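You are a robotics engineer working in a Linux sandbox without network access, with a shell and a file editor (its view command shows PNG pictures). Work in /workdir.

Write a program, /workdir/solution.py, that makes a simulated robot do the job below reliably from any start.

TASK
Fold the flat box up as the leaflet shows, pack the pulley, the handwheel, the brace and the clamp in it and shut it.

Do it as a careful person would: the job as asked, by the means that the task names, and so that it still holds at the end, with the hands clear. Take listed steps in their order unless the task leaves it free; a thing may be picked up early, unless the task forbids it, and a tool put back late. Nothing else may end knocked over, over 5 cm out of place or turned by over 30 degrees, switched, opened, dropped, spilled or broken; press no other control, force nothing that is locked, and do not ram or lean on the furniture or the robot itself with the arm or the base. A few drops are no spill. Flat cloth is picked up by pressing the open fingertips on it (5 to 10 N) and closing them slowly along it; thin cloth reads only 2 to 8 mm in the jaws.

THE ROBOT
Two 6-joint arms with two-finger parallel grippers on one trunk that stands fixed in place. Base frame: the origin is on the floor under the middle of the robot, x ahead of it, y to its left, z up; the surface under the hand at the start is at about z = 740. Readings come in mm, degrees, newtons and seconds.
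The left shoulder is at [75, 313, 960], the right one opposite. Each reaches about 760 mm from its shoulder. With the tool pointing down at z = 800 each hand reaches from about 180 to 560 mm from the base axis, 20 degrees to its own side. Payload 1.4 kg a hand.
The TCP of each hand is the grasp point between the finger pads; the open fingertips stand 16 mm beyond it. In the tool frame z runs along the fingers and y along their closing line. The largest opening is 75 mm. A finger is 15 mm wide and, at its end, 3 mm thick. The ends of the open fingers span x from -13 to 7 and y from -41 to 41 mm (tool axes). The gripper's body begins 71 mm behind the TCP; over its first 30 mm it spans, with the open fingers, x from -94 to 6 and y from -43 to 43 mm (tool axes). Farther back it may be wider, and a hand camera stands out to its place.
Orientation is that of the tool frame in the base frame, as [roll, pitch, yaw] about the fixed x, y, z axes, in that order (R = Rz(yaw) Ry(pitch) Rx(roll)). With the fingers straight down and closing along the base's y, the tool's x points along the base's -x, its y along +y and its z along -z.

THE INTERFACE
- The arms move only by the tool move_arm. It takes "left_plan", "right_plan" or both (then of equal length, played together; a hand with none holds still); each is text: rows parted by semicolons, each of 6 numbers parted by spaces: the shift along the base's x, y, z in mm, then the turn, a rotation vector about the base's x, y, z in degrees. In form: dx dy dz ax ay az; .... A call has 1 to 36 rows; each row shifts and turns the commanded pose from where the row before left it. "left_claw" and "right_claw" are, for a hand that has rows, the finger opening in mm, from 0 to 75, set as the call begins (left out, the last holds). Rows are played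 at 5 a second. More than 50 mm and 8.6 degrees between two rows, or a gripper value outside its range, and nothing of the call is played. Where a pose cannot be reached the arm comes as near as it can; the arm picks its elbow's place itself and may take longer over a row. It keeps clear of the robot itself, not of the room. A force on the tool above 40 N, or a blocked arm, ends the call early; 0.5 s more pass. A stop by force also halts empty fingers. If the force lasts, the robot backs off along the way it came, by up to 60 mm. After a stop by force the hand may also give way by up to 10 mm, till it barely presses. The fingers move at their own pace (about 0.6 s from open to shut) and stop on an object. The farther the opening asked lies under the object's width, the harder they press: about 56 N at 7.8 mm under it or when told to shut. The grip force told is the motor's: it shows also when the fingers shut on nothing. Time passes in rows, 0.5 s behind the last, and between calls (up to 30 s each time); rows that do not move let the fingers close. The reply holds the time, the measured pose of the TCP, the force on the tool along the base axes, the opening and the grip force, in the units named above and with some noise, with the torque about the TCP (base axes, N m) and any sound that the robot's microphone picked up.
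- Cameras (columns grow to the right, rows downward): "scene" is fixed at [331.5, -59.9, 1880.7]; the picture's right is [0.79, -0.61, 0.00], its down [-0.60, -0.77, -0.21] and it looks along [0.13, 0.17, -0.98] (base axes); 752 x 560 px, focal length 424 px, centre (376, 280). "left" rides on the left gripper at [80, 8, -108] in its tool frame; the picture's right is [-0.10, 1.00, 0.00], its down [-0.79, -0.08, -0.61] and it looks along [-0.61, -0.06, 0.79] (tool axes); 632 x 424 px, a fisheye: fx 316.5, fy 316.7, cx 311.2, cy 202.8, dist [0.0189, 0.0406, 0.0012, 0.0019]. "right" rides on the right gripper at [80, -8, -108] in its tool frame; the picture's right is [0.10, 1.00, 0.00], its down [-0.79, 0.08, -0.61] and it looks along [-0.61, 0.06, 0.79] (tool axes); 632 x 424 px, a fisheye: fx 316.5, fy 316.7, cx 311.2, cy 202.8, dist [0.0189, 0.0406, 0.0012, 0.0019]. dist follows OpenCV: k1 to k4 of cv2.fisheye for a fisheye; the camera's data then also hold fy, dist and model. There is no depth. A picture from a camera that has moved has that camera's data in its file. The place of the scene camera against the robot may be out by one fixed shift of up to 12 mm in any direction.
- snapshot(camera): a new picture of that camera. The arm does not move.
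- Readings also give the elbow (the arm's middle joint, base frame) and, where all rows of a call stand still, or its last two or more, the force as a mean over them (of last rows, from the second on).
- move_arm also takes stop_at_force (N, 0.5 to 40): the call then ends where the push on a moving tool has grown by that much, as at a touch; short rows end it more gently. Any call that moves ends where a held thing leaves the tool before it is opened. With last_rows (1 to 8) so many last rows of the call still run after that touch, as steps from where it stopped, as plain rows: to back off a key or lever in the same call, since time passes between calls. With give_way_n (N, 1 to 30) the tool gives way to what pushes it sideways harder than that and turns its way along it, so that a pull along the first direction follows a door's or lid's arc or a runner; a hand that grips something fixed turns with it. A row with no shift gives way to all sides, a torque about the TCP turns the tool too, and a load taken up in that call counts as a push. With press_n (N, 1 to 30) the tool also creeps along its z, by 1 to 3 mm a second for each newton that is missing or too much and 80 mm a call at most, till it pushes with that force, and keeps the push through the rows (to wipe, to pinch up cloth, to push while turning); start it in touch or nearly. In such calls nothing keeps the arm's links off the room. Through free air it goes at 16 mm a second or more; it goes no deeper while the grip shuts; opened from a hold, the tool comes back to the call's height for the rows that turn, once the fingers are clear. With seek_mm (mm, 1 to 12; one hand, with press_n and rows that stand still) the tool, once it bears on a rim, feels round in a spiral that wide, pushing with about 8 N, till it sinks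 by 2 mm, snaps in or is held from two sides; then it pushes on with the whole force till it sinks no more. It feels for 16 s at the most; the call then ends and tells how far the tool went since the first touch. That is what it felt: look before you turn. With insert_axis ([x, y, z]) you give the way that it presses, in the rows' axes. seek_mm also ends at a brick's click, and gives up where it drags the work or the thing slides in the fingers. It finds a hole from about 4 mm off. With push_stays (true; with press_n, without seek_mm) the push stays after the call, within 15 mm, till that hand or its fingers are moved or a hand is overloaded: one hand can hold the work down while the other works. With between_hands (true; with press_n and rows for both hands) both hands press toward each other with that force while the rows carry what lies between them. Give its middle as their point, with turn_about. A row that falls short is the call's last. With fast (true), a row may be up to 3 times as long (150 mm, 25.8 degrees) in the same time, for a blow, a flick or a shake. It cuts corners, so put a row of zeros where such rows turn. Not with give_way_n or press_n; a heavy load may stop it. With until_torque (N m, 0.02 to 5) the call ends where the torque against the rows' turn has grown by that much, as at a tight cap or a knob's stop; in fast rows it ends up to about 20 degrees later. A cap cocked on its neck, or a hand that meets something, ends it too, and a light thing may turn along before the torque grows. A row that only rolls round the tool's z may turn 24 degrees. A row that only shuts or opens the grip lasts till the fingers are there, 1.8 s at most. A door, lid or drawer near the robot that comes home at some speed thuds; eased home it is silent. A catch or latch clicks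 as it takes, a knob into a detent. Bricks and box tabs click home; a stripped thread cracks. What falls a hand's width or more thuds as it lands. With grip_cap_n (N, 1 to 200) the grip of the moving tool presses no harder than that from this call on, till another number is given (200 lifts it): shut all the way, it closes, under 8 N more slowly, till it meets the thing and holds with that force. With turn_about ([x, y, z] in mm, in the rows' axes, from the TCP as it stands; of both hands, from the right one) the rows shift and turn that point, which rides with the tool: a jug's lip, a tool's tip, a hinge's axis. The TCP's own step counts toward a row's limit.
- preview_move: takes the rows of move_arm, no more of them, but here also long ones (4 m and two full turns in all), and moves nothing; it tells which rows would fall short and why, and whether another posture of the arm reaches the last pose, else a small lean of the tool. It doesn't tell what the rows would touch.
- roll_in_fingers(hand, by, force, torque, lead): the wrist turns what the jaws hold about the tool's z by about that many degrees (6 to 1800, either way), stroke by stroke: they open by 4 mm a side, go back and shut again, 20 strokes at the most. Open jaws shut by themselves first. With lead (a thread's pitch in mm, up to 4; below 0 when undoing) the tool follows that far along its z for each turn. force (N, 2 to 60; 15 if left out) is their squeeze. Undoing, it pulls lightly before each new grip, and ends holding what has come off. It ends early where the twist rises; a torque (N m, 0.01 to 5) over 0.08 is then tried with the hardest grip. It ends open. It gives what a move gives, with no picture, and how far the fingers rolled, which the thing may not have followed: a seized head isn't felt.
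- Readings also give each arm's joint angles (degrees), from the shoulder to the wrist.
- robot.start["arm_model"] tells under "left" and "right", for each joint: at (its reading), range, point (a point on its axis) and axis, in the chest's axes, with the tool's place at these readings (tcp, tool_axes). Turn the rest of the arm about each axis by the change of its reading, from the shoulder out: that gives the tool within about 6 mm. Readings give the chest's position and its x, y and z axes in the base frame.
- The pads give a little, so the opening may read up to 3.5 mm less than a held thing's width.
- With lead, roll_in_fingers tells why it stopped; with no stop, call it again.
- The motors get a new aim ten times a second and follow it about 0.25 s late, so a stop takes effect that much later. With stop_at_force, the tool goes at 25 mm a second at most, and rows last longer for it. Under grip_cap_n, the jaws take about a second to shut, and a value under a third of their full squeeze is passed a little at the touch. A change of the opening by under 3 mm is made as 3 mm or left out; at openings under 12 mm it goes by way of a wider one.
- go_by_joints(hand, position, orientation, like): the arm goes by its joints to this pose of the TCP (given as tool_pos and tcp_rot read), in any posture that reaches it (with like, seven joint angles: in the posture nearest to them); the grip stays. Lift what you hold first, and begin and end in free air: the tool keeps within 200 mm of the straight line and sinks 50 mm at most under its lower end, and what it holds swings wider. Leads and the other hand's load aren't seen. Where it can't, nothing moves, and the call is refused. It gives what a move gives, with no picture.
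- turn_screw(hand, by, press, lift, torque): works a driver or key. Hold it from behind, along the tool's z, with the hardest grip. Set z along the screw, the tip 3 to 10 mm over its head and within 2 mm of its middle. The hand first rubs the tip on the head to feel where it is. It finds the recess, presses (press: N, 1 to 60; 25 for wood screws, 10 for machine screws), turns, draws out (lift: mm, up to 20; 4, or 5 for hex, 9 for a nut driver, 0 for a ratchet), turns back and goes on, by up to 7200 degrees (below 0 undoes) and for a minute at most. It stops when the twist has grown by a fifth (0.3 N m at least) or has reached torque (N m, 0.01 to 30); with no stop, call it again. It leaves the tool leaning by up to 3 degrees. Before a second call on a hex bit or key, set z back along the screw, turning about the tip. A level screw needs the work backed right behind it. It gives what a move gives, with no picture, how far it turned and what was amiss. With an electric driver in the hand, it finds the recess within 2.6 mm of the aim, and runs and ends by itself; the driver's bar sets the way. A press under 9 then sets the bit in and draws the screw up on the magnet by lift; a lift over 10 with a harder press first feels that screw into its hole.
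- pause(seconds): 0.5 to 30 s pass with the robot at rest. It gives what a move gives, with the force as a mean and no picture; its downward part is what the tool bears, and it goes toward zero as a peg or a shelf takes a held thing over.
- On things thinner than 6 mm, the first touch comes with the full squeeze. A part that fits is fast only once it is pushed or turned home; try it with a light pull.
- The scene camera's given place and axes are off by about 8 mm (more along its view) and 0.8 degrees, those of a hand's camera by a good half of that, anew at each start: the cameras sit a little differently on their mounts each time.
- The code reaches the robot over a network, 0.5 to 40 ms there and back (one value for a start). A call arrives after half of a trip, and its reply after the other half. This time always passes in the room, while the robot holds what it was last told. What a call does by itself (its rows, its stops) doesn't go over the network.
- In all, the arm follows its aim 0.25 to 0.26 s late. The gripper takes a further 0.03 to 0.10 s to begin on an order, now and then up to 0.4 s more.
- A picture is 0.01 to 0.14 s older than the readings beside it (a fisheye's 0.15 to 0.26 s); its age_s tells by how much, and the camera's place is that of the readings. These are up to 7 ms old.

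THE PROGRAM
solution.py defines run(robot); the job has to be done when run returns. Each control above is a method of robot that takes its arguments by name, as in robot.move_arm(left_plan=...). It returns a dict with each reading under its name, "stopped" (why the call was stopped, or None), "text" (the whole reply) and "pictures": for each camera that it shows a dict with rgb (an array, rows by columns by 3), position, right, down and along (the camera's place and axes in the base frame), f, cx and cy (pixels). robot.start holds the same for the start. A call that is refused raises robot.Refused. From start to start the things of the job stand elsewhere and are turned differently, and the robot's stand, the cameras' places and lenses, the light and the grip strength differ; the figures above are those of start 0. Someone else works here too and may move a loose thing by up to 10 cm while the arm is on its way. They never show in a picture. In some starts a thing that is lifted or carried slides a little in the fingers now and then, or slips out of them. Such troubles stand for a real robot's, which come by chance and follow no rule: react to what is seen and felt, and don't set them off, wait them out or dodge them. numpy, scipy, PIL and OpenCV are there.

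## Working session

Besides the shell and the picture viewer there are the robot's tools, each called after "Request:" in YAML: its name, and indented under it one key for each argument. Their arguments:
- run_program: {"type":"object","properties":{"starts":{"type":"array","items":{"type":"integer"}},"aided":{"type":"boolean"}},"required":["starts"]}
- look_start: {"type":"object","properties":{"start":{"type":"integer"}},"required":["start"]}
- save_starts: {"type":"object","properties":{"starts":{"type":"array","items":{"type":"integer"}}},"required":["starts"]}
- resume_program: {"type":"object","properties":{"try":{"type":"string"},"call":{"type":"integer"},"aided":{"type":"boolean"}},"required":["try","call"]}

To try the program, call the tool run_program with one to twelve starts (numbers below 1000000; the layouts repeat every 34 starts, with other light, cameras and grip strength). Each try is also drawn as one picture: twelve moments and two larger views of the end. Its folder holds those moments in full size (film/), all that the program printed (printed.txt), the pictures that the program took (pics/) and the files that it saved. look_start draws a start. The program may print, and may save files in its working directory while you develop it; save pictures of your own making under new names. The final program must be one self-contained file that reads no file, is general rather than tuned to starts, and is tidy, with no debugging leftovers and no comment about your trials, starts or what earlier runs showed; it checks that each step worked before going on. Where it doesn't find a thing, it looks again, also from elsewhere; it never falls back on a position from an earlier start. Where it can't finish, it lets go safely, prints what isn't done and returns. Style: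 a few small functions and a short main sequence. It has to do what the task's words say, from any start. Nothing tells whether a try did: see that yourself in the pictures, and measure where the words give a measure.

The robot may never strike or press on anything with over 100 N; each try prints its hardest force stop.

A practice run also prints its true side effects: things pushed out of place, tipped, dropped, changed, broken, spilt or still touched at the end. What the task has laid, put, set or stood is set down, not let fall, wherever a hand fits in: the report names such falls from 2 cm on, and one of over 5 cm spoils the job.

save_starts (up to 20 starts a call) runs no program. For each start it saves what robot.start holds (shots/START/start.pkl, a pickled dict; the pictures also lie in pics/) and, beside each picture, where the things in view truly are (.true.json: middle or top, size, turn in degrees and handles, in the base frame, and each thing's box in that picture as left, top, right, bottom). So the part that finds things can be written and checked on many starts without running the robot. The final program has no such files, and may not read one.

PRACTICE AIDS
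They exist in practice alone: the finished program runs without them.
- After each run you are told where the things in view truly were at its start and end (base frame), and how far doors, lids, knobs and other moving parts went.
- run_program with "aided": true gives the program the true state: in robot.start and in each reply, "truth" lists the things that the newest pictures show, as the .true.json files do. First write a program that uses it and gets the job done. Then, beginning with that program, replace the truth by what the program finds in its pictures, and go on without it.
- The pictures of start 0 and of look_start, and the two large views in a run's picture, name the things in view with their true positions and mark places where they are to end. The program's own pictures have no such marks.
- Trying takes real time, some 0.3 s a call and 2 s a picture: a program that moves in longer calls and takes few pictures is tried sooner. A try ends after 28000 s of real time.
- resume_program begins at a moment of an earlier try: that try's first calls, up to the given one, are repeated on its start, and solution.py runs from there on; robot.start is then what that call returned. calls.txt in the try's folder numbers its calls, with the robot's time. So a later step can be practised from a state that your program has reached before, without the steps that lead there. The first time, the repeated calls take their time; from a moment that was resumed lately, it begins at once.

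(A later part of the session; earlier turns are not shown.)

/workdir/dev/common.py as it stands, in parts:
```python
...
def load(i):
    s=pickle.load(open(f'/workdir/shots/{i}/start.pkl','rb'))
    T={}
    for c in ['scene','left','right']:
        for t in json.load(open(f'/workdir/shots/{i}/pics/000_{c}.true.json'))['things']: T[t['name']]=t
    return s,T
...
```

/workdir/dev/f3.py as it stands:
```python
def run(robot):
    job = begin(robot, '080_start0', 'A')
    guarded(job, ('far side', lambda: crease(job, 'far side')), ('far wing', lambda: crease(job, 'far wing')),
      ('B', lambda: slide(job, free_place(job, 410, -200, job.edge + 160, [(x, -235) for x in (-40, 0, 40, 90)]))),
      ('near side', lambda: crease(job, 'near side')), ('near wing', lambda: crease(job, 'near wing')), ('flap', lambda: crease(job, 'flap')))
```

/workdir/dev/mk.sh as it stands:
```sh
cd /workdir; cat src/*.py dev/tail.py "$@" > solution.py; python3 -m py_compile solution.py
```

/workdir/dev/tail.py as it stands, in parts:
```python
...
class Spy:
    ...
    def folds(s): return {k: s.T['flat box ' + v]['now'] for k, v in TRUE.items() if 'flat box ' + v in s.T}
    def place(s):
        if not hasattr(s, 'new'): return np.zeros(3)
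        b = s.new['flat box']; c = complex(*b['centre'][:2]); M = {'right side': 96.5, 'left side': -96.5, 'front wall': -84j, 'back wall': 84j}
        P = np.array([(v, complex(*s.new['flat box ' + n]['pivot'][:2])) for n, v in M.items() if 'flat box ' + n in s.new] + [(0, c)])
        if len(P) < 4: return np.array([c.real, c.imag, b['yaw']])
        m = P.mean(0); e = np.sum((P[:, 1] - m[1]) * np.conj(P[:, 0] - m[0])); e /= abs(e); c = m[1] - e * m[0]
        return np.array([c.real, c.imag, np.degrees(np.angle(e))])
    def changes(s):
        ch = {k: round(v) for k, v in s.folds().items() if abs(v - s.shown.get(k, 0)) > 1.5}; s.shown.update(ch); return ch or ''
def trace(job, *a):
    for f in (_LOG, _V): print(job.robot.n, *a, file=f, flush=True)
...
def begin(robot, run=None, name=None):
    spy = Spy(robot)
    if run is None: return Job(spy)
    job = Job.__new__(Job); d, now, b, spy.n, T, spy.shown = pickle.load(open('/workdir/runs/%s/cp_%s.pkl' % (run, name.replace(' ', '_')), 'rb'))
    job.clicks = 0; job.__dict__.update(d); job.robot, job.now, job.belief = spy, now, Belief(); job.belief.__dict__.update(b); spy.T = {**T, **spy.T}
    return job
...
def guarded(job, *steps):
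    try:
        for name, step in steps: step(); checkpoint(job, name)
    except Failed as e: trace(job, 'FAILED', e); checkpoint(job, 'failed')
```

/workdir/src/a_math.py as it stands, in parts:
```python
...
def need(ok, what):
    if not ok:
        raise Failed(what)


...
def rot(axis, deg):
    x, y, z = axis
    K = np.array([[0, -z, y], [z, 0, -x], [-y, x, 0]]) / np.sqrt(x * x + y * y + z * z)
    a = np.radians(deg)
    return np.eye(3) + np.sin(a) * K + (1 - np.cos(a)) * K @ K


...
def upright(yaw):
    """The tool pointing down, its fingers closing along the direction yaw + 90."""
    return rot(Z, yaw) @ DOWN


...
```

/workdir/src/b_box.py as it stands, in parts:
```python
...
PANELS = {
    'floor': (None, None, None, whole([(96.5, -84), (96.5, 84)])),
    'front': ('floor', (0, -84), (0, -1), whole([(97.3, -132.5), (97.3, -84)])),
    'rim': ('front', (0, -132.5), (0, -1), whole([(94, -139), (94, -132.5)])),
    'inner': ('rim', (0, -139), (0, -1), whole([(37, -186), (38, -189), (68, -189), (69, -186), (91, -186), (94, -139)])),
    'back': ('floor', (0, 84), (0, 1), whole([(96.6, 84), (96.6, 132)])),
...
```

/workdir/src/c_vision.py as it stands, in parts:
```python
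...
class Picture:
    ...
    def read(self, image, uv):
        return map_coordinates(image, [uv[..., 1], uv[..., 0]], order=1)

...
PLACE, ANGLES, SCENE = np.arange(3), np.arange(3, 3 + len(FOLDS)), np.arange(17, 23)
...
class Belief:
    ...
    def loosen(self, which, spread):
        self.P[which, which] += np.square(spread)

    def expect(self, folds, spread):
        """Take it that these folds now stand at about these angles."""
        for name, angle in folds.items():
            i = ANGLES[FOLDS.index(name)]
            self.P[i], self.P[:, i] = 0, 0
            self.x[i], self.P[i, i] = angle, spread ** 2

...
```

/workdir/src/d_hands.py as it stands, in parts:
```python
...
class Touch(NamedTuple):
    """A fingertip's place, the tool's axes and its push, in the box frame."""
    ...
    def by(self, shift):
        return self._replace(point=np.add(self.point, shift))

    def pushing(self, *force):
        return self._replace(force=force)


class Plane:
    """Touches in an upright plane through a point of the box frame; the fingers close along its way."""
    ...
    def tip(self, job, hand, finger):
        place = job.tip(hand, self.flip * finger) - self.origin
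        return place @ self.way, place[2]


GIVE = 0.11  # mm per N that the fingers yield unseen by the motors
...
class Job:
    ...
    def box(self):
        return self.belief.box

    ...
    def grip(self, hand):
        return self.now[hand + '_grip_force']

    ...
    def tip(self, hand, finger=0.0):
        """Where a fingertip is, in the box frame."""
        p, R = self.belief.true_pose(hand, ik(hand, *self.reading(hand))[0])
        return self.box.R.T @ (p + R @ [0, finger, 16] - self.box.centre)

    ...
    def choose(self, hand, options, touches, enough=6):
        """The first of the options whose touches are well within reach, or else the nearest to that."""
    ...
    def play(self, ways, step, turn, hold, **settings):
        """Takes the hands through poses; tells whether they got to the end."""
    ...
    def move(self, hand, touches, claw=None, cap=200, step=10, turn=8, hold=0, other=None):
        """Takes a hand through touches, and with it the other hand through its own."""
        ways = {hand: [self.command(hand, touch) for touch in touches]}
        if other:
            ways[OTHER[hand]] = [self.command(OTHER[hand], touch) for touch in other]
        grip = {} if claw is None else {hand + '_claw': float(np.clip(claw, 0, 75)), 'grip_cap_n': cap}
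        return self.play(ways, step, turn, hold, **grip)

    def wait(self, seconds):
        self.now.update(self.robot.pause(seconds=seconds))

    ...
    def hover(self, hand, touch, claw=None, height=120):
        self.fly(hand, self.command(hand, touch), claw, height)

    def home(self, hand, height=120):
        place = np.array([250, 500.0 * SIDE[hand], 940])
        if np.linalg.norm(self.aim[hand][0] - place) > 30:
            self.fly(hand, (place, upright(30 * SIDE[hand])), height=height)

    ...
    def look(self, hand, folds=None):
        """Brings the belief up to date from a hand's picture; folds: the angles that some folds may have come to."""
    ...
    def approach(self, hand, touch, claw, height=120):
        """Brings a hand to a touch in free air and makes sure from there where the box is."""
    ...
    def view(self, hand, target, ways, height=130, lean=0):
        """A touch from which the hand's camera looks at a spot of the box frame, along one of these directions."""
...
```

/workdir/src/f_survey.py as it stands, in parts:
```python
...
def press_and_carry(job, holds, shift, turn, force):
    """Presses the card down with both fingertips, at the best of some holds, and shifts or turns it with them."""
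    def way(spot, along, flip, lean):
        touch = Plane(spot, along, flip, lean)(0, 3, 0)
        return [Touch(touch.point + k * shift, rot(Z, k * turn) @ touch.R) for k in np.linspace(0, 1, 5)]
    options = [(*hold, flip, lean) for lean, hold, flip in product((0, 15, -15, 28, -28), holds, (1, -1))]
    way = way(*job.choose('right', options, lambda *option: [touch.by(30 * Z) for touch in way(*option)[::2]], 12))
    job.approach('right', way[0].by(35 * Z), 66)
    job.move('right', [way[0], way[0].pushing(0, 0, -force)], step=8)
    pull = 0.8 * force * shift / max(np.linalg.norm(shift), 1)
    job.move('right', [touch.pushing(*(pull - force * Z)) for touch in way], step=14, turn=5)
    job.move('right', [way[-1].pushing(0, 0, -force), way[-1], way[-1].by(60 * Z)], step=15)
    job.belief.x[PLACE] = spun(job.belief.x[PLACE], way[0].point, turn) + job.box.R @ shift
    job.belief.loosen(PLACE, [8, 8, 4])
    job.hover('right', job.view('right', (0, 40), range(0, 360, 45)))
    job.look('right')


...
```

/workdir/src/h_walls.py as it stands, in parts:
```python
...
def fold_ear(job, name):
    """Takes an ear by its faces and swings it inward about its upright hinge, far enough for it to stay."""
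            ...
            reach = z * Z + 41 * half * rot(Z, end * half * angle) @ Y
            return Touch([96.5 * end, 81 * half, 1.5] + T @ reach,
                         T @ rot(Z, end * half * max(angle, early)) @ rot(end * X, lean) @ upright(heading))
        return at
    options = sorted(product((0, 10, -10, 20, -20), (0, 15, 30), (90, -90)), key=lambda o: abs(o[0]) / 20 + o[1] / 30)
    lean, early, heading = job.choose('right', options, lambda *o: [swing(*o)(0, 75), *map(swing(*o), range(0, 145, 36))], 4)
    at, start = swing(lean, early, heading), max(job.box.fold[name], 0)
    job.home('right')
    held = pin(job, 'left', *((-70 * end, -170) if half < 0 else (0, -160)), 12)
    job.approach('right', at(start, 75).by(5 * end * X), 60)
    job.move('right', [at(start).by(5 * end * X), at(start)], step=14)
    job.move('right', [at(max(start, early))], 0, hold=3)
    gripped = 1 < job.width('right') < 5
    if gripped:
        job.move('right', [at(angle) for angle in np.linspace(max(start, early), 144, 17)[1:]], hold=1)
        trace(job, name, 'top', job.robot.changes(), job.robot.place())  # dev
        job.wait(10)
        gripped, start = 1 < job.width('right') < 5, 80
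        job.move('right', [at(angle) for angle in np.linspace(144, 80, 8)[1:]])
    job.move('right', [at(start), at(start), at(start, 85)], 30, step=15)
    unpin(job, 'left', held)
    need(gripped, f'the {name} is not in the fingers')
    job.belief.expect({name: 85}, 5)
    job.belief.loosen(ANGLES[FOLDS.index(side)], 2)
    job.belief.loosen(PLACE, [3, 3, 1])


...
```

View /workdir/view/g.jpg

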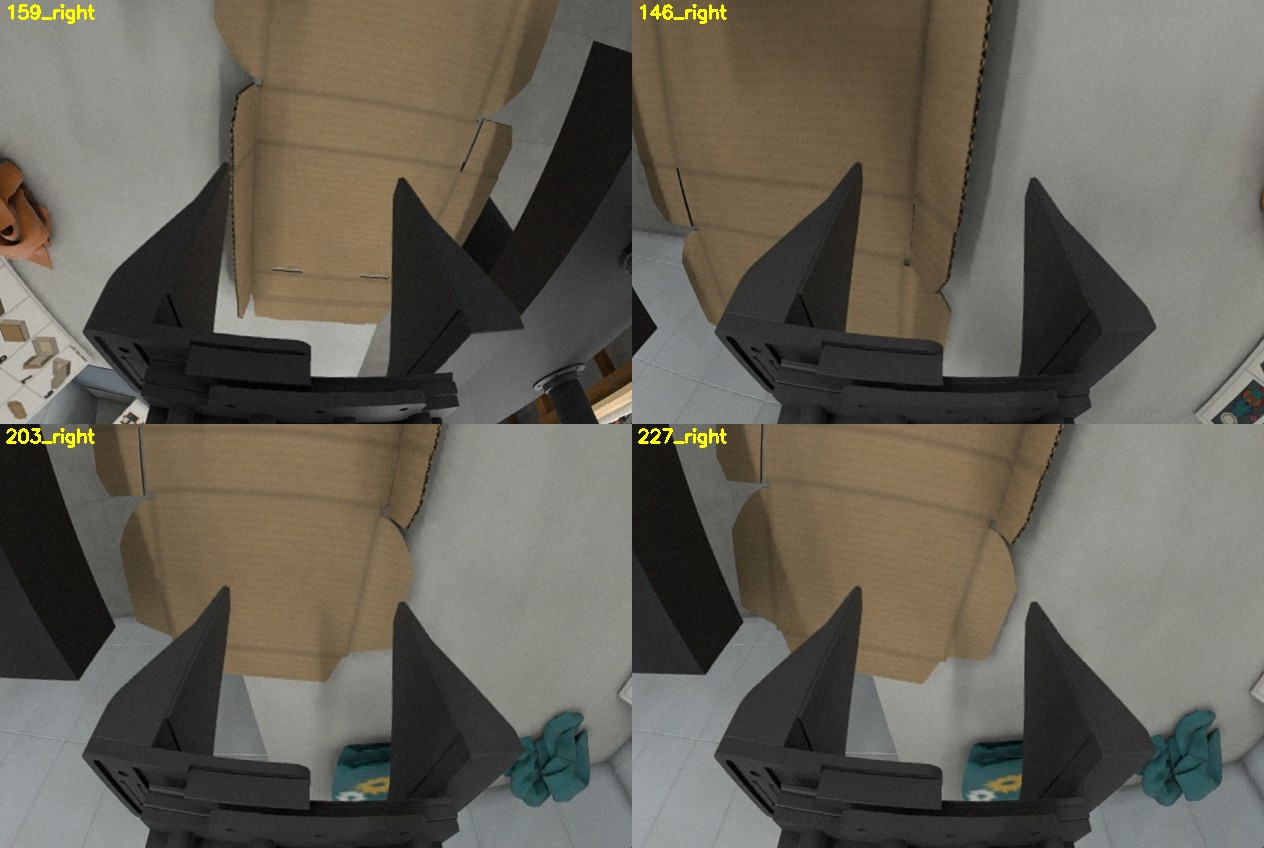

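```bash
cd /workdir; cat > src/g_crease.py <<'EOF'


# ---------------------------------------------------------------- folding up the flat panels

# name: where the right hand takes the hinge, the panel's length, where the left holds the blank,
# how far the panel is bent, and the least angle that it has to keep
CREASES = {
    'far side': ((-96.5, 45), 48.2, (40, -60), 138, 76),
    'near side': ((96.5, 45), 48.2, (-35, -60), 138, 76),
    'far wing': ((-93.5, 205), 38.3, (35, 75), 158, 80),
    'near wing': ((93.5, 205), 38.3, (-25, 75), 158, 80),
    'flap': ((0, 290), 39.2, (0, 60), 98, 44),
}


def pin(job, x, y, force):
    """Presses the card down with both fingertips of the left hand, which leans to its own side; gives the touch."""
    def pressed(lean, heading):
        R = rot(Z, heading) @ rot(X, lean) @ upright(90)
        return [Touch((x, y, 3.5), R, (0, -force / 7, -force)), Touch((x, y, 70), R)]
    touch, above = pressed(*job.choose('left', ((42, 0), (42, 15), (45, 25), (35, 0), (25, 0)), pressed))
    job.approach('left', above, 75)
    need(job.move('left', [touch.pushing(0, 0, 0), touch]), 'the hand cannot hold the card down')
    return touch


def unpin(job, touch):
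    job.move('left', [touch.pushing(0, 0, 0), Touch(touch.point - 40 * touch.R[:, 2] + 50 * Z, touch.R)], step=15)
    job.home('left')


def bite(job, at, length, steepest):
    """Prises the edge of a flat panel up with one finger while the other holds the card down; tells whether it did."""
    def pinned(pitch, width):
        return at(inner, level, pitch, -width / 2, (-7, -18))

    def let_go():
        job.move('right', [at(inner, 3, 0, -33, (0, -6)), at(inner, 3, 0, -37.5), at(inner + 2, 22, -4, -37.5)], 75, step=8)
    gap, pitch, level = 3.5, -4, 3
    for _ in range(4):
        outer, inner = length + gap, length + gap - 75
        job.move('right', [at(outer, 15, pitch, 37.5), at(outer, 4, pitch, 37.5), at(outer, 0, pitch, 37.5, (0, -2))]
                 + [at(inner, 3, pitch, -37.5, (0, -force), 15.5) for force in (9, 16)], step=6)
        before = at.tip(job, 'right', 37.5)[0]
        job.move('right', [at(inner, 3, pitch, -width / 2, (-1, -16), width / 2 - 26) for width in np.linspace(75, 68, 9)],
                 55, cap=10)
        if job.grip('right') > 4:
            break
        stuck = before - at.tip(job, 'right', job.width('right') / 2)[0] < 8
        pitch, gap = (pitch + 1.2, gap - 1) if stuck else (pitch - 1, gap + 2)
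        let_go()
    else:
        return False
    inner, held = at.tip(job, 'right', -job.width('right') / 2)[0] + 1, 0
    for goal, squeeze in ((4, 5), (10, 8), (14, 5), (20, 8)):
        width = job.width('right')
        steps = [pinned(pitch + (goal - pitch) * k, width - k) for k in (0.25, 0.5, 0.75, 1)]
        if goal > steepest or not job.move('right', steps, width - squeeze, cap=15) or job.grip('right') < 2:
            break
        pitch, level, held = goal, level - np.clip((21 + job.push('right')[2]) / 3, -2, 2), goal
    let_go()
    return held >= 10


def on_panel(at, length, angle, outward, push):
    """The touch of the outer finger on the back of a panel that stands at this angle."""
    c, s = np.cos(np.radians(angle)), np.sin(np.radians(angle))
    pitch = np.interp(angle, [45, 90, 120], [-outward, -min(outward, 5), 0])
    force = push * np.interp(angle, [120, 170], [-1, -0.2]), push * np.interp(angle, [105, 170], [0, -1])
    if angle < 90:
        deep = min(11, length * s)
        return at(length * c + 1.5 + deep * np.tan(np.radians(pitch)), 1.5 + length * s - deep, pitch, 30, force)
    return at((length - 11) * c + 1.5 * s, 1.5 + (length - 11) * s - 1.5 * c, pitch, 30, force)


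def felt_angle(job, at, length):
    """The angle of the panel that the outer finger pushes."""
    x, z = at.tip(job, 'right', job.width('right') / 2)
    if x > 0:
        return np.degrees(np.arccos(min((x - 1.5) / length, 1)))
    return np.degrees(np.arctan2(z - 1.5, x) - 3 / np.hypot(x, z))


def push_over(job, at, length, outward, angle, top):
    """Pushes a panel whose edge is off the table up and over to the top angle; gives the angle that it will keep."""
    push, asked, lead = 8, angle, 0
    beside = on_panel(at, length, angle, outward, 0)
    job.move('right', [beside.by(9 * at.way + 20 * Z), beside.by(7 * at.way), beside], 60, step=8)
    job.move('right', [on_panel(at, length, angle, outward, push)], step=5)
    for _ in range(12):
        goal = min(angle + 28, top + lead)
        angles = np.linspace(asked, goal, 4)[1:]
        job.move('right', [on_panel(at, length, a, outward, push) for a in angles], step=4, turn=4, hold=1)
        before, asked, angle = angle, goal, felt_angle(job, at, length)
        trace(job, 'push', round(goal), push, 'felt', round(angle), 'g', job.grip('right'), job.robot.changes(), job.robot.place())  # dev
        if angle > top - 4 or job.grip('right') < 0.7:
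            break
        if angle - before < 8:
            push, lead = min(push + 1.5, 14), lead + 4
    held = job.grip('right') > 0.7
    if held:
        job.wait(10)
    back = [on_panel(at, length, a, outward, 0) for a in np.linspace(asked, 0.5 * angle, 5)]
    job.move('right', back + [back[-1].by(60 * Z)], step=12)
    return 0.64 * (angle - 10) if held else 12


def crease(job, name):
    """Folds a flat panel so far over that it springs back to the angle wanted."""
    hinge, length, spot, top, least = CREASES[name]
    way = np.array(PANELS[name][2])

    def reach(outward, steepest, lean, flip):
        at = Plane(hinge, way, flip, lean)
        return [at(length - 71, 3, steepest, -30, (-7, -18)), at(length, 25, -outward, 30, (-8, 0)), at(-25, 15, 0, 30)]
    leans = (0, 10, -10, 20, -20) if way[1] else -way[0] * np.array([18, 10, 0, -10])
    outward, steepest, lean, flip = job.choose('right', product((12, 8, 4, 0), (20, 14), leans, (1, -1)), reach, 4)
    at = Plane(hinge, way, flip, lean)
    for _ in range(4):
        angle = job.box.fold[name]
        if angle >= least:
            return
        job.home('right')
        held = pin(job, *spot, 21)
        job.approach('right', at(length + 6, 25 + angle / 2, -4, 37.5), 75)
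        if angle > 28 or (bite(job, at, length, steepest) and bite(job, at, length, steepest)):
            job.belief.expect({name: push_over(job, at, length, outward, max(angle, 12), top)}, 8)
        unpin(job, held)
        along = np.degrees(np.arctan2(way[1], way[0])) + np.array([90, -90])
        job.hover('right', job.view('right', hinge - 12 * way, along), 75)
        job.belief.loosen(PLACE, [3, 3, 2])
        job.look('right', {name: range(0, 125, 5)})
        trace(job, name, round(job.box.fold[name]), 'truly', job.robot.folds().get(name))  # dev
    need(job.box.fold[name] >= least - 6, f'the {name} does not stay up')
EOF
sed -i "s/pin(job, 'left', \*/pin(job, */; s/unpin(job, 'left', held)/unpin(job, held)/" src/h_walls.py; sh dev/mk.sh dev/f3.py
```

```text
(no output)
```

Request:
resume_program:
  try: "080_start0"
  call: 39
  aided: true

```text
start 0: the program ran to its end; ended at 395 s after 120 calls; force stops 9, the hardest at 52 N; side effects: none; picture: runs/082_start0/film.png
truly, at the start (base frame, mm): flat box middle [519.0, -166.0, 741.0], turned 138.0 degrees; pulley middle [596.0, 177.0, 753.0], turned 166.0 degrees; flat box inside top [518.0, -167.0, 743.0], turned 138.0 degrees; handwheel middle [520.0, 195.0, 753.0], turned 176.0 degrees; brace middle [578.0, 101.0, 753.0], turned 158.0 degrees; clamp middle [502.0, 119.0, 753.0], turned -169.0 degrees; flat box right back ear middle [357.0, -164.0, 741.0], turned to 0.0 degrees (shut 90.0, open 0.0); flat box right side middle [430.0, -84.0, 741.0], turned to 0.0 degrees (shut 90.0, open 0.0); flat box right lid wing middle [293.0, -250.0, 741.0], turned to 0.0 degrees (shut 90.0, open 0.0); flat box back wall middle [446.0, -246.0, 741.0], turned to -0.0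 degrees (shut 90.0, open 0.0); flat box lid middle [377.0, -322.0, 741.0], turned to 0.0 degrees (shut 90.0, open 0.0); flat box right front ear middle [504.0, -3.0, 741.0], turned to -0.0 degrees (shut 90.0, open 0.0); flat box lid flap middle [310.0, -395.0, 741.0], turned to 0.0 degrees (shut 90.0, open 0.0); flat box front wall middle [592.0, -86.0, 741.0], turned to -0.0 degrees (shut 90.0, open 0.0); flat box left back ear middle [535.0, -327.0, 741.0], turned to 0.0 degrees (shut 90.0, open 0.0); flat box wall top middle [611.0, -66.0, 741.0], turned to 0.0 degrees (shut 90.0, open 0.0)
truly, at the end (base frame, mm): flat box middle [466.0, -193.0, 742.0], turned 179.0 degrees; pulley middle [596.0, 177.0, 753.0], turned 166.0 degrees; flat box inside top [466.0, -195.0, 743.0], turned 179.0 degrees; handwheel middle [520.0, 195.0, 753.0], turned 176.0 degrees; brace middle [578.0, 101.0, 753.0], turned 158.0 degrees; clamp middle [502.0, 119.0, 753.0], turned -169.0 degrees; flat box right back ear middle [345.0, -298.0, 748.0], turned to 0.4 degrees (shut 90.0, open 0.0); flat box right lid wing middle [351.0, -405.0, 742.0], turned to 0.1 degrees (shut 90.0, open 0.0); flat box right side middle [347.0, -191.0, 748.0], turned to 16.4 degrees (shut 90.0, open 0.0); flat box back wall middle [464.0, -301.0, 742.0], turned to -0.0 degrees (shut 90.0, open 0.0); flat box lid middle [462.0, -404.0, 741.0], turned to 0.0 degrees (shut 90.0, open 0.0); flat box lid flap middle [460.0, -503.0, 742.0], turned to 0.2 degrees (shut 90.0, open 0.0); flat box left back ear middle [564.0, -303.0, 765.0], turned to -1.0 degrees (shut 90.0, open 0.0); flat box left lid wing middle [550.0, -409.0, 760.0], turned to 102.8 degrees (shut 90.0, open 0.0); flat box right front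 ear middle [349.0, -81.0, 748.0], turned to 0.3 degrees (shut 90.0, open 0.0); flat box left side middle [566.0, -195.0, 765.0], turned to 82.6 degrees (shut 90.0, open 0.0)
truly, parts that move: flat box right back ear turns from 90 (shut) to 0 (open) degrees: 0 at the start, 0 to 0.4 on the way, 0.4 at the end; flat box right side turns from 90 (shut) to 0 (open) degrees: 0 at the start, 0 to 38.9 on the way, 16.4 at the end; flat box right lid wing turns from 90 (shut) to 0 (open) degrees: 0 at the start, 0 to 0.1 on the way, 0.1 at the end; flat box back wall turns from 90 (shut) to 0 (open) degrees: -0 at the start, -0.1 to 0.3 on the way, -0 at the end; flat box lid turns from 90 (shut) to 0 (open) degrees: 0 at the start, -0.2 to 0 on the way, 0 at the end; flat box right front ear turns from 90 (shut) to 0 (open) degrees: -0 at the start, -0 to 0.3 on the way, 0.3 at the end; flat box lid flap turns from 90 (shut) to 0 (open) degrees: 0 at the start, 0 to 0.2 on the way, 0.2 at the end; flat box front wall turns from 90 (shut) to 0 (open) degrees: -0 at the start, -0 to 0.4 on the way, 0.4 at the end
```

```bash
cd /workdir; cat runs/082_start0/log.txt; grep -A48 "== B" runs/082_start0/moves.txt | cut -c1-170
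```

```text
61 push 40 8 felt 46 g 3.5  [ 327.  -201.8 -179.2]
62 push 74 8 felt 88 g 2.3  [ 326.2 -202.  -179.4]
63 push 116 8 felt 130 g 2.4  [ 325.4 -203.  -179.9]
64 push 138 8 felt 137 g 2.2  [ 325.2 -203.   180. ]
70 far side 84 truly 83.8
70 == far side t=168 [ 325.4 -203.5 -179.7] {'far side': 84}
93 push 40 8 felt 45 g 3.3  [ 326.2 -204.4 -179.8]
94 push 73 8 felt 68 g 3.8  [ 326.2 -205.   179.4]
95 push 96 8 felt 92 g 3.1  [ 325.8 -205.   179.4]
96 push 120 8 felt 120 g 2.0  [ 325.8 -205.   179.4]
97 push 148 8 felt 149 g 1.1  [ 325.8 -205.   179.4]
98 push 158 8 felt 160 g 1.1  [ 325.8 -205.   179.4]
104 far wing 119 truly 103.0
104 == far wing t=258 [ 325.7 -205.   179.4] {'far side': 84, 'far wing': 103}
104 slide [ 331.  -209.   178.7] [ 428. -200.  180.]
111 slide [ 423.6 -197.8  179.1] [ 428. -200.  180.]
111 == B t=275 [ 418.8 -194.2  179.5] {'far side': 83, 'far wing': 103}
118 bite STOP stopped in row 9 (right hand): the force on the tool passed its limit  
119 bite STOP stopped in row 3 (right hand): the force on the tool passed its limit  
120 bite STOP stopped in row 3 (right hand): the force on the tool passed its limit  
125 near side 0 truly 0.7
133 bite STOP stopped in row 5 (right hand): the force on the tool passed its limit  
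135 bite STOP stopped in row 8 (right hand): the force on the tool passed its limit  
142 bite STOP stopped in row 10 (right hand): the force on the tool passed its limit 
143 bite STOP stopped in row 10 (right hand): the force on the tool passed its limit 
152 push_over STOP stopped in row 5 (right hand): the force on the tool passed its limit  
153 push_over STOP stopped in row 11 (right hand): the force on the tool passed its limit 
154 push 40 8 felt 106 g 0.1  [ 466.8 -194.8  178.7]
159 FAILED the box is not as expected
159 == failed t=395 [ 466.4 -193.   178.9] {'near side': 16, 'far side': 83, 'far wing': 103}
111 == B t=275 [ 418.8 -194.2  179.5] {'far side': 83, 'far wing': 103}
111 choose crease r [12, 20, -18, 1] 23
112 crease r [166 309 186] F [-1  0  0] w 65.5 g 0   
112 choose pin l [42, 0] 33
113 pin l [-34 -60  72] F [ 0  0 -1] w 75.0 g 0   
114 look left 0.90/0 [ 423.9 -197.9  179.1] err [ 5.1 -3.7 -0.4] 
115 pin l [-32 -65  -2] F [ -1   1 -26] w 75.0 g 0   
116 crease r [116  43  26] F [ 0 -1 -1] w 74.5 g 0   
117 look right 0.92/0 [ 424.4 -197.4  179.1] err [ 5.  -2.8 -0.6] 
118 bite r [112  45   5] F [  0  -1 -22] w 74.2 g 0 stopped in row 9 (right hand): the force on the tool passed its limit   
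119 bite r [115  45   4] F [ -1   0 -23] w 66.2 g 4 stopped in row 3 (right hand): the force on the tool passed its limit   
120 bite r [115  45   4] F [ -5   0 -20] w 65.0 g 11 stopped in row 3 (right hand): the force on the tool passed its limit   
121 let_go r [123  46  16] F [2 0 2] w 75.0 g 0   
122 unpin l [-35 -89  80] F [ 5 -3  0] w 75.0 g 0   
123 unpin l [ 179 -701  185] F [1 2 0] w 75.0 g 0   
124 crease r [ 86 137 130] F [ 1  1 -1] w 75.0 g 0   
125 look right 0.93/0 [ 423.7 -199.9  178.6] err [ 6.4 -4.2 -0.5] 
125 near side 0 truly 0.7
126 crease r [165 309 181] F [-1  1  1] w 75.0 g 0   
126 choose pin l [42, 0] 30
127 pin l [-34 -59  73] F [ 0  2 -1] w 75.0 g 0   
128 look left 0.86/0 [ 423.1 -199.8  178.6] err [ 5.7 -4.2 -0.4] 
129 pin l [-32 -65  -3] F [ -1   1 -26] w 75.0 g 0   
130 crease r [113  48  25] F [-3  1 -1] w 75.0 g 0   
131 look right 0.90/0 [ 422.9 -199.6  178.5] err [ 5.3 -3.6 -0.3] 
132 bite r [117  47   1] F [  2   0 -38] w 74.5 g 0   
133 bite r [116  46   4] F [  0  -1 -23] w 61.8 g 0 stopped in row 5 (right hand): the force on the tool passed its limit   
134 let_go r [118  46  14] F [ 2 -1  3] w 74.8 g 0   
135 bite r [116  46   5] F [ 2  2 -4] w 74.8 g 0 stopped in row 8 (right hand): the force on the tool passed its limit   
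136 bite r [116  48   1] F [ -5   0 -31] w 63.5 g 11   
137 bite r [112  48   6] F [ -9   0 -28] w 63.2 g 11   {'near side': 7}
138 bite r [111  47   9] F [ -7  -1 -26] w 62.5 g 14   {'near side': 15}
139 bite r [109  48  12] F [ -8   1 -14] w 62.0 g 11   {'near side': 21}
140 bite r [108  47  14] F [ -5   0 -26] w 61.0 g 12   {'near side': 29}
141 let_go r [130  45  21] F [ 3 -1  1] w 75.0 g 0   {'near side': 8}
142 bite r [118  45   5] F [ 3  0 -6] w 75.0 g 0 stopped in row 10 (right hand): the force on the tool passed its limit  
143 bite r [118  46   5] F [ 1  1 -5] w 66.5 g 0 stopped in row 10 (right hand): the force on the tool passed its limit  
144 let_go r [117  47  19] F [ 1 -1  2] w 74.5 g 0   
145 bite r [119  49   1] F [ -7   0 -32] w 74.2 g 0   
146 bite r [116  49   1] F [ -7   0 -35] w 68.5 g 12   
147 bite r [112  49   6] F [ -7   1 -29] w 68.2 g 15   {'near side': 15}
148 bite r [110  49  10] F [ -4   1 -24] w 67.2 g 16   {'near side': 24}
149 bite r [109  48  12] F [ -6   0 -22] w 65.5 g 13   {'near side': 30}
150 bite r [107  48  15] F [ -6   1 -20] w 62.5 g 11   {'near side': 39}
151 let_go r [127  47  19] F [2 0 1] w 74.5 g 0   {'near side': 14}
152 push_over r [126  46  10] F [ 1 -1 -2] w 59.5 g 0 stopped in row 5 (right hand): the force on the tool passed its limit   
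153 push_over r [128  49   8] F [ 1 -1 -8] w 59.5 g 0 stopped in row 11 (right hand): the force on the tool passed its limit  
154 push_over r [57 42 43] F [-1  1  2] w 59.5 g 0   {'near side': 16}
154 push 40 8 felt 106 g 0.1  [ 466.8 -194.8  178.7]
```

```bash
cd /workdir; sed -n 1,30p runs/082_start0/moves.txt | cut -c1-120; grep -A14 "== far side" runs/082_start0/moves.txt | cut -c1-120
```

```text
39 choose crease r [12, 20, 18, 1] 22
39 choose pin l [42, 0] 67
40 pin l [ 41 -58  73] F [-1  2 -1] w 75.0 g 0   
41 look left 1.00/0 [ 330.7 -201.6  180.2] err [ 4.9 -2.4 -0.6] 
42 pin l [ 45 -67  -4] F [ -4   7 -28] w 75.0 g 0   
43 crease r [-115   46   30] F [ 0 -1 -1] w 75.0 g 0   
44 look right 0.77/0 [ 330.5 -202.7  180.2] err [ 4.3 -1.5 -0.6] 
45 bite r [-110   44    1] F [ -8  -6 -27] w 74.2 g 0   
46 bite r [-113   43    1] F [  3  -3 -22] w 60.8 g 17   
47 bite r [-108   43    3] F [  7  -4 -24] w 60.5 g 15   {'far side': 9}
48 bite r [-107   43    7] F [  7  -5 -26] w 59.8 g 12   {'far side': 17}
49 bite r [-106   43    9] F [  7  -3 -23] w 59.2 g 10   {'far side': 22}
50 bite r [-105   43   12] F [  6  -2 -22] w 58.2 g 11   {'far side': 30}
51 let_go r [-123   44   19] F [-5  2 -3] w 75.0 g 0   {'far side': 9}
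52 bite r [-110   45    1] F [ -5  -4 -24] w 74.5 g 0   
53 bite r [-110   44    1] F [  2  -4 -25] w 65.5 g 11   
54 bite r [-105   44    3] F [  7  -3 -26] w 64.8 g 14   {'far side': 18}
55 bite r [-104   44    7] F [  4  -2 -26] w 63.8 g 12   {'far side': 27}
56 bite r [-103   44    9] F [  7  -3 -25] w 62.5 g 9   {'far side': 32}
57 bite r [-102   44   13] F [  7  -3 -19] w 59.5 g 9   {'far side': 41}
58 let_go r [-119   42   18] F [-4  0  0] w 74.5 g 0   {'far side': 16}
59 push_over r [-119   42    9] F [ 5 -3 -4] w 59.8 g 0   
60 push_over r [-110   42    9] F [ 5 -1 -4] w 60.2 g 3   
61 push_over r [-102   43   25] F [10 -2  1] w 60.2 g 4   {'far side': 36}
61 push 40 8 felt 46 g 3.5  [ 327.  -201.8 -179.2]
62 push_over r [-70  42  39] F [ 5 -2 -2] w 60.0 g 2   {'far side': 82}
62 push 74 8 felt 88 g 2.3  [ 326.2 -202.  -179.4]
63 push_over r [-39  43  32] F [ 6 -1 -1] w 60.0 g 2   {'far side': 134}
63 push 116 8 felt 130 g 2.4  [ 325.4 -203.  -179.9]
64 push_over r [-36  43  27] F [  4  -4 -10] w 60.0 g 2   {'far side': 140, 'far front ear': -11, 'far back ear': -11}
70 == far side t=168 [ 325.4 -203.5 -179.7] {'far side': 84}
70 choose crease r [12, 20, 18, 1] 10
71 crease r [ 78 296 184] F [-1  0  1] w 74.5 g 0   
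71 choose pin l [42, 0] 31
72 pin l [36 72 69] F [-1 -1  0] w 75.0 g 0   
73 look left 0.98/0 [ 331.5 -205.9  179.7] err [ 6.1 -2.5 -0.6] 
74 pin l [35 68 -4] F [ -3   4 -25] w 75.0 g 0   
75 crease r [-98 205  27] F [-3  0 -1] w 74.5 g 0   
76 look right 0.70/0 [ 330.9 -206.3  179.8] err [ 5.1 -2.3 -0.2] 
77 bite r [-99 206   1] F [ -3  -5 -24] w 74.0 g 0   
78 bite r [-100  206    1] F [  0  -3 -24] w 63.5 g 6   
79 bite r [-96 205   3] F [  8  -4 -24] w 62.0 g 12   {'far wing': 9}
80 bite r [-95 205   7] F [  7  -5 -24] w 61.2 g 15   {'far wing': 19}
81 bite r [-94 205   9] F [  5  -4 -26] w 60.8 g 12   {'far wing': 25}
82 bite r [-90 205  11] F [  2  -4 -24] w 53.8 g 0   {'far wing': 9}
```

```bash
cd /workdir; python3 - <<'EOF'
s = open('/workdir/src/d_hands.py').read()
s = s.replace("""        return self.play(ways, step, turn, hold, **grip)

""", """        done = self.play(ways, step, turn, hold, **grip)
        need(not self.now['stopped'], f'the {hand} hand has met something')
        return done

    def feel(self, hand, touch):
        \"\"\"Sets the fingertips down lightly; tells how much higher than a touch they find what is there.\"\"\"
        for z in (5, 2, -1, -4):
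            self.move(hand, [touch.by((z + 3) * Z), touch.by(z * Z).pushing(0, 0, -6)], step=8)
            if self.push(hand)[2] < -8:
                break
        return (self.tip(hand, touch.finger) - GIVE * self.push(hand) - touch.point)[2]

""")
open('/workdir/src/d_hands.py', 'w').write(s)
s = open('/workdir/src/f_survey.py').read()
s = s.replace("""    job.move('right', [way[0], way[0].pushing(0, 0, -force)], step=8)
""", """    level = job.feel('right', way[0])
    way = [touch.by(level * Z) for touch in way]
    job.move('right', [way[0].pushing(0, 0, -force)], step=8)
""")
open('/workdir/src/f_survey.py', 'w').write(s)
s = open('/workdir/src/g_crease.py').read()
s = s.replace("""        if angle > 28 or (bite""", """        at.origin[2] += job.feel('right', at(min(length, 12 if angle > 5 else 40) - 45, 4, 0))
        trace(job, 'level', at.origin[2].round(1))  # dev
        if angle > 28 or (bite""")
s = s.replace("deep = min(11, length * s)", "deep = min(11, length * s - 1)")
open('/workdir/src/g_crease.py', 'w').write(s)
EOF
grep -n "def tip" -A4 src/d_hands.py | head -8
```

```text
33:    def tip(self, job, hand, finger):
34-        place = job.tip(hand, self.flip * finger) - self.origin
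35-        return place @ self.way, place[2]
36-
37-
--
67:    def tip(self, hand, finger=0.0):
68-        """Where a fingertip is, in the box frame."""
```

```bash
cd /workdir; python3 - <<'EOF'
s = open('/workdir/src/g_crease.py').read()
s = s.replace("job.feel('right', at(min(length, 12 if angle > 5 else 40) - 45, 4, 0))", "job.feel('right', at(length + 10, 1.2, -8, 37.5))")
s = s.replace("at(length + 6, 25 + angle / 2, -4, 37.5), 75)", "at(length + 10, 25 + angle / 2, -8, 37.5), 75)")
s = s.replace("""    job.move('right', [beside.by(9 * at.way + 20 * Z), beside.by(7 * at.way), beside], 60, step=8)
""", """    job.move('right', [at(length + 10, 20, -outward, 30), beside.by(7 * at.way), beside], 60, step=8)
""")
s = s.replace("""        if angle > 28 or (bite""", """        job.move('right', [at(length + 10, 15, -8, 37.5)])
        if angle > 28 or (bite""")
s = s.replace("'far wing': ((-93.5, 205), 38.3, (35, 75), 158, 80)", "'far wing': ((-93.5, 205), 38.3, (35, 75), 152, 80)").replace("(-25, 75), 158, 80)", "(-25, 75), 152, 80)")
open('/workdir/src/g_crease.py', 'w').write(s)
EOF
cat > dev/f3.py <<'EOF'
def run(robot):
    job = begin(robot, '082_start0', 'B')
    guarded(job, ('near side', lambda: crease(job, 'near side')), ('near wing', lambda: crease(job, 'near wing')), ('flap', lambda: crease(job, 'flap')),
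      *[(n, lambda n=n: fold_ear(job, n)) for n in ('far front ear', 'near front ear', 'far back ear', 'near back ear')])
EOF
sh dev/mk.sh dev/f3.py
```

```text
(no output)
```

Request:
resume_program:
  try: "082_start0"
  call: 111
  aided: true

```text
start 0: the program ran to its end; ended at 508 s after 97 calls; force stops 0; side effects: none; picture: runs/083_start0/film.png
truly, at the start (base frame, mm): flat box middle [519.0, -166.0, 741.0], turned 138.0 degrees; pulley middle [596.0, 177.0, 753.0], turned 166.0 degrees; flat box inside top [518.0, -167.0, 743.0], turned 138.0 degrees; handwheel middle [520.0, 195.0, 753.0], turned 176.0 degrees; brace middle [578.0, 101.0, 753.0], turned 158.0 degrees; clamp middle [502.0, 119.0, 753.0], turned -169.0 degrees; flat box right back ear middle [357.0, -164.0, 741.0], turned to 0.0 degrees (shut 90.0, open 0.0); flat box right side middle [430.0, -84.0, 741.0], turned to 0.0 degrees (shut 90.0, open 0.0); flat box right lid wing middle [293.0, -250.0, 741.0], turned to 0.0 degrees (shut 90.0, open 0.0); flat box back wall middle [446.0, -246.0, 741.0], turned to -0.0 degrees (shut 90.0, open 0.0); flat box lid middle [377.0, -322.0, 741.0], turned to 0.0 degrees (shut 90.0, open 0.0); flat box right front ear middle [504.0, -3.0, 741.0], turned to -0.0 degrees (shut 90.0, open 0.0); flat box lid flap middle [310.0, -395.0, 741.0], turned to 0.0 degrees (shut 90.0, open 0.0); flat box front wall middle [592.0, -86.0, 741.0], turned to -0.0 degrees (shut 90.0, open 0.0); flat box left back ear middle [535.0, -327.0, 741.0], turned to 0.0 degrees (shut 90.0, open 0.0); flat box wall top middle [611.0, -66.0, 741.0], turned to 0.0 degrees (shut 90.0, open 0.0)
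truly, at the end (base frame, mm): flat box middle [424.0, -200.0, 741.0], turned 179.0 degrees; pulley middle [596.0, 177.0, 753.0], turned 166.0 degrees; flat box inside top [424.0, -202.0, 743.0], turned 179.0 degrees; handwheel middle [520.0, 195.0, 753.0], turned 176.0 degrees; brace middle [578.0, 101.0, 753.0], turned 158.0 degrees; clamp middle [502.0, 119.0, 753.0], turned -169.0 degrees; flat box right back ear middle [317.0, -306.0, 763.0], turned to 0.2 degrees (shut 90.0, open 0.0); flat box right lid wing middle [311.0, -413.0, 742.0], turned to 0.0 degrees (shut 90.0, open 0.0); flat box back wall middle [423.0, -308.0, 741.0], turned to 0.0 degrees (shut 90.0, open 0.0); flat box right side middle [318.0, -199.0, 763.0], turned to 65.4 degrees (shut 90.0, open 0.0); flat box lid middle [422.0, -411.0, 741.0], turned to -0.0 degrees (shut 90.0, open 0.0); flat box left back ear middle [523.0, -309.0, 765.0], turned to -1.0 degrees (shut 90.0, open 0.0); flat box left lid wing middle [509.0, -415.0, 760.0], turned to 102.8 degrees (shut 90.0, open 0.0); flat box lid flap middle [420.0, -510.0, 742.0], turned to 0.1 degrees (shut 90.0, open 0.0); flat box left side middle [524.0, -201.0, 765.0], turned to 82.9 degrees (shut 90.0, open 0.0); flat box right front ear middle [319.0, -89.0, 763.0], turned to 0.0 degrees (shut 90.0, open 0.0)
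truly, parts that move: flat box right back ear turns from 90 (shut) to 0 (open) degrees: 0 at the start, 0 to 0.4 on the way, 0.2 at the end; flat box right side turns from 90 (shut) to 0 (open) degrees: 0 at the start, 0 to 120.9 on the way, 65.4 at the end; flat box right lid wing turns from 90 (shut) to 0 (open) degrees: 0 at the start, 0 to 0.1 on the way, 0 at the end; flat box back wall turns from 90 (shut) to 0 (open) degrees: -0 at the start, -0.1 to 0.2 on the way, 0 at the end; flat box lid turns from 90 (shut) to 0 (open) degrees: 0 at the start, -0.2 to 0 on the way, -0 at the end; flat box right front ear turns from 90 (shut) to 0 (open) degrees: -0 at the start, -0 to 0.2 on the way, 0 at the end; flat box lid flap turns from 90 (shut) to 0 (open) degrees: 0 at the start, 0 to 0.2 on the way, 0.1 at the end; flat box front wall turns from 90 (shut) to 0 (open) degrees: -0 at the start, -0 to 0.3 on the way, 0.2 at the end
```

```bash
cd /workdir; cat runs/083_start0/log.txt; sed -n 7,40p runs/083_start0/moves.txt | cut -c1-130
```

```text
119 level 4.5
135 near side 9 truly 10.6
145 level 5.0
163 push 40 8 felt 54 g 3.2  [ 421.6 -197.   179.5]
164 push 82 8 felt 100 g 1.5  [ 422.4 -197.2  179.7]
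165 push 128 8 felt 150 g 0.1  [ 422.4 -197.2  179.7]
170 near side 63 truly 62.2
179 level 3.9
183 push 91 8 felt 116 g 1.2  [ 423.8 -199.6  179.2]
184 push 138 8 felt 155 g 0.1  [ 423.8 -199.6  179.2]
189 near side 65 truly 64.4
198 level 5.3
202 push 93 8 felt 119 g 1.4  [ 424.2 -200.   179.4]
203 push 138 8 felt 156 g 0.1  [ 424.2 -200.   179.4]
208 near side 66 truly 65.4
208 FAILED the near side does not stay up
208 == failed t=508 [ 424.2 -200.   179.3] {'near side': 65, 'far side': 83, 'far wing': 103}
116 crease r [120  43  30] F [ 1 -1 -2] w 74.5 g 0   
117 look right 0.87/0 [ 424.4 -197.2  179.1] err [ 5.2 -2.8 -0.4] 
118 feel r [119  47  10] F [ 0 -1 -3] w 74.5 g 0   
119 feel r [119  47   8] F [ -1  -1 -17] w 74.5 g 0   
119 level 4.5
120 crease r [118  45  24] F [1 0 2] w 74.5 g 0   
121 bite r [116  47   3] F [  4  -1 -24] w 74.2 g 0   
122 bite r [115  48   3] F [ -5   0 -26] w 60.2 g 18   
123 bite r [112  48   7] F [ -9   1 -16] w 60.0 g 15   {'near side': 8}
124 bite r [111  48  10] F [ -9   0 -19] w 59.2 g 12   {'near side': 16}
125 bite r [110  48  11] F [ -3   0 -24] w 58.8 g 15   {'near side': 22}
126 bite r [109  48  14] F [ -4   1 -19] w 56.8 g 11   {'near side': 29}
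127 let_go r [125  45  24] F [2 1 2] w 74.8 g 0   {'near side': 9}
128 bite r [116  48   2] F [  2   0 -26] w 74.5 g 0   
129 bite r [116  49   3] F [ -2   1 -28] w 66.2 g 7   
130 bite r [111  49   7] F [ -8   1 -18] w 61.5 g 0   {'near side': 16}
131 let_go r [122  46  22] F [0 0 2] w 75.0 g 0   {'near side': 11}
132 unpin l [-34 -86  80] F [-5  3  0] w 75.0 g 0   
133 unpin l [ 183 -698  184] F [1 0 1] w 75.0 g 0   
134 crease r [ 84 134 130] F [-2  0  0] w 75.0 g 0   
135 look right 0.96/0 [ 425.4 -199.4  179. ] err [ 6.  -4.4 -0.5] 
135 near side 9 truly 10.6
136 crease r [167 309 183] F [ 0 -1  1] w 75.0 g 0   
136 choose pin l [42, 0] 30
137 pin l [-37 -63  72] F [ 0  0 -1] w 75.0 g 0   
138 look left 0.85/0 [ 425.2 -199.1  179. ] err [ 5.8 -4.1 -0.6] 
139 pin l [-33 -68  -3] F [ -1   1 -26] w 74.8 g 0   
140 crease r [115  47  40] F [-1  0 -2] w 75.0 g 0   
141 look right 0.95/0 [ 425.2 -199.2  178.9] err [ 5.  -3.2 -0.5] 
142 feel r [119  46  13] F [ 0 -1 -1] w 75.0 g 0   
143 feel r [119  47  11] F [-1  0  0] w 75.0 g 0   
144 feel r [119  47   9] F [-1  0 -6] w 75.0 g 0   
145 feel r [119  46   8] F [  0  -1 -26] w 74.8 g 0   
145 level 5.0
```

```bash
cd /workdir; grep "push_over" runs/083_start0/moves.txt | cut -c1-130; python3 - <<'EOF'
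import pickle, numpy as np
np.set_printoptions(precision=1, suppress=True, linewidth=200)
L = pickle.load(open('/workdir/runs/083_start0/log.pkl','rb'))
for e in L:
    if e[0] in (161,162,163,164,165,182,183,184): print(e[0], e[3], e[4]-e[3])
EOF
```

```text
161 push_over r [114  44  12] F [-1  0 -2] w 60.0 g 0   
162 push_over r [108  44  15] F [-3  0 -1] w 60.5 g 3   
163 push_over r [97 46 33] F [-6  0  2] w 60.5 g 3   {'near side': 42}
164 push_over r [57 45 50] F [-6 -1  0] w 60.2 g 2   {'near side': 99}
165 push_over r [ 7 43 42] F [-2  0  0] w 60.0 g 0   {'near side': 62}
166 push_over r [ 80  44 106] F [ 0 -1  2] w 60.0 g 0   
181 push_over r [88 45 41] F [-3  0  0] w 60.0 g 0   
182 push_over r [62 43 48] F [-6 -1  1] w 60.2 g 1   {'near side': 100}
183 push_over r [45 42 48] F [-5  0  0] w 60.2 g 1   {'near side': 120}
184 push_over r [ 8 43 33] F [ 0  1 -1] w 60.0 g 0   {'near side': 64}
185 push_over r [ 77  41 103] F [0 0 2] w 60.0 g 0   
200 push_over r [86 46 43] F [-3  1  0] w 60.0 g 0   
201 push_over r [61 44 49] F [-4 -1  0] w 60.2 g 2   {'near side': 100}
202 push_over r [42 44 50] F [-5  0 -1] w 60.2 g 1   {'near side': 121}
203 push_over r [ 8 44 34] F [-3 -1  0] w 60.0 g 0   {'near side': 65}
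204 push_over r [ 77  47 105] F [1 0 2] w 60.0 g 0   
161 [ 12.2   9.8 153.    1.7  73.7 -73.7] [-0.2 -0.4  0.1  0.5  0.1 -0.4]
162 [ 12.1   9.5 152.4   2.   74.  -74.1] [-0.3 -0.2 -0.2 -7.5  1.2 -1.4]
163 [ 11.    6.7 148.8   8.4  73.8 -75. ] [ 0.1 -0.6 -0.4 -6.9  1.2 -1.1]
164 [  9.3  12.5 134.6  20.4  73.2 -76.6] [-0.3  0.  -0.4 -4.9 -0.  -1.5]
165 [  7.4  23.8 120.5  25.6  71.8 -79.5] [ 0.   0.1  0.1 -0.1  0.1  0. ]
182 [  9.4   9.7 140.5  12.7  73.7 -77.5] [-0.2 -0.6  0.1 -3.1  0.2 -0.6]
183 [  8.3  15.4 131.3  21.   72.4 -78.3] [-0.3  0.  -0.8 -2.9  0.3 -1. ]
184 [  6.8  26.2 119.1  26.   71.6 -80.4] [ 0.   0.  -0.2  0.3  0.3  0.2]
```

```bash
cd /workdir; python3 - <<'EOF'
s = open('/workdir/src/g_crease.py').read()
s = s.replace("""    if angle < 90:
        deep = min(11, length * s - 1)
""", """    if angle < 90:
        deep = min(np.interp(angle, [45, 90], [11, 0.31 * length]), length * s - 1)
""")
s = s.replace("return at((length - 11) * c + 1.5 * s, 1.5 + (length - 11) * s - 1.5 * c, pitch, 30, force)", "return at(0.69 * length * c + 1.5 * s, 1.5 + 0.69 * length * s - 1.5 * c, pitch, 30, force)")
s = s.replace("push, asked, lead = 8, angle, 0", "push = 8")
s = s.replace("""        goal = min(angle + 28, top + lead)
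        angles = np.linspace(asked, goal, 4)[1:]
""", """        goal = min(angle + 28, top)
        angles = np.linspace(angle, goal, 4)[1:]
""")
s = s.replace("before, asked, angle = angle, goal, felt_angle(job, at, length)", "angle = felt_angle(job, at, length)")
s = s.replace("""        if angle - before < 8:
            push, lead = min(push + 1.5, 14), lead + 4
""", """        push = np.clip(push + np.clip((goal - angle) / 9, -1.2, 2), 4.5, 14)
""")
s = s.replace("np.linspace(asked, 0.5 * angle, 5)", "np.linspace(angle, 0.5 * angle, 5)")
s = s.replace("""    for goal, squeeze in ((4, 5), (10, 8), (14, 5), (20, 8)):
        width = job.width('right')
        steps = [pinned(pitch + (goal - pitch) * k, width - k) for k in (0.25, 0.5, 0.75, 1)]
        if goal > steepest or not job.move('right', steps, width - squeeze, cap=15) or job.grip('right') < 2:
            break
        pitch, level, held = goal, level - np.clip((21 + job.push('right')[2]) / 3, -2, 2), goal
    let_go()
    return held >= 10
""", """    for goal, squeeze in ((4, 7), (10, 10), (14, 6), (20, 9))[:4 if steepest > 14 else 3]:
        width = job.width('right')
        job.move('right', [pinned(pitch + (goal - pitch) * k, width - k) for k in (0.25, 0.5, 0.75, 1)], width - squeeze, cap=15)
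        pitch, level = goal, level - np.clip((21 + job.push('right')[2]) / 5, -2, 2)
        held += job.grip('right') > 3
    let_go()
    return held >= 2
""")
open('/workdir/src/g_crease.py', 'w').write(s)
s = open('/workdir/src/d_hands.py').read()
s = s.replace("- GIVE * self.push(hand) - touch.point)[2]", "- 0.06 * self.push(hand) - touch.point)[2]")
open('/workdir/src/d_hands.py', 'w').write(s)
EOF
sh dev/mk.sh dev/f3.py
```

```text
(no output)
```

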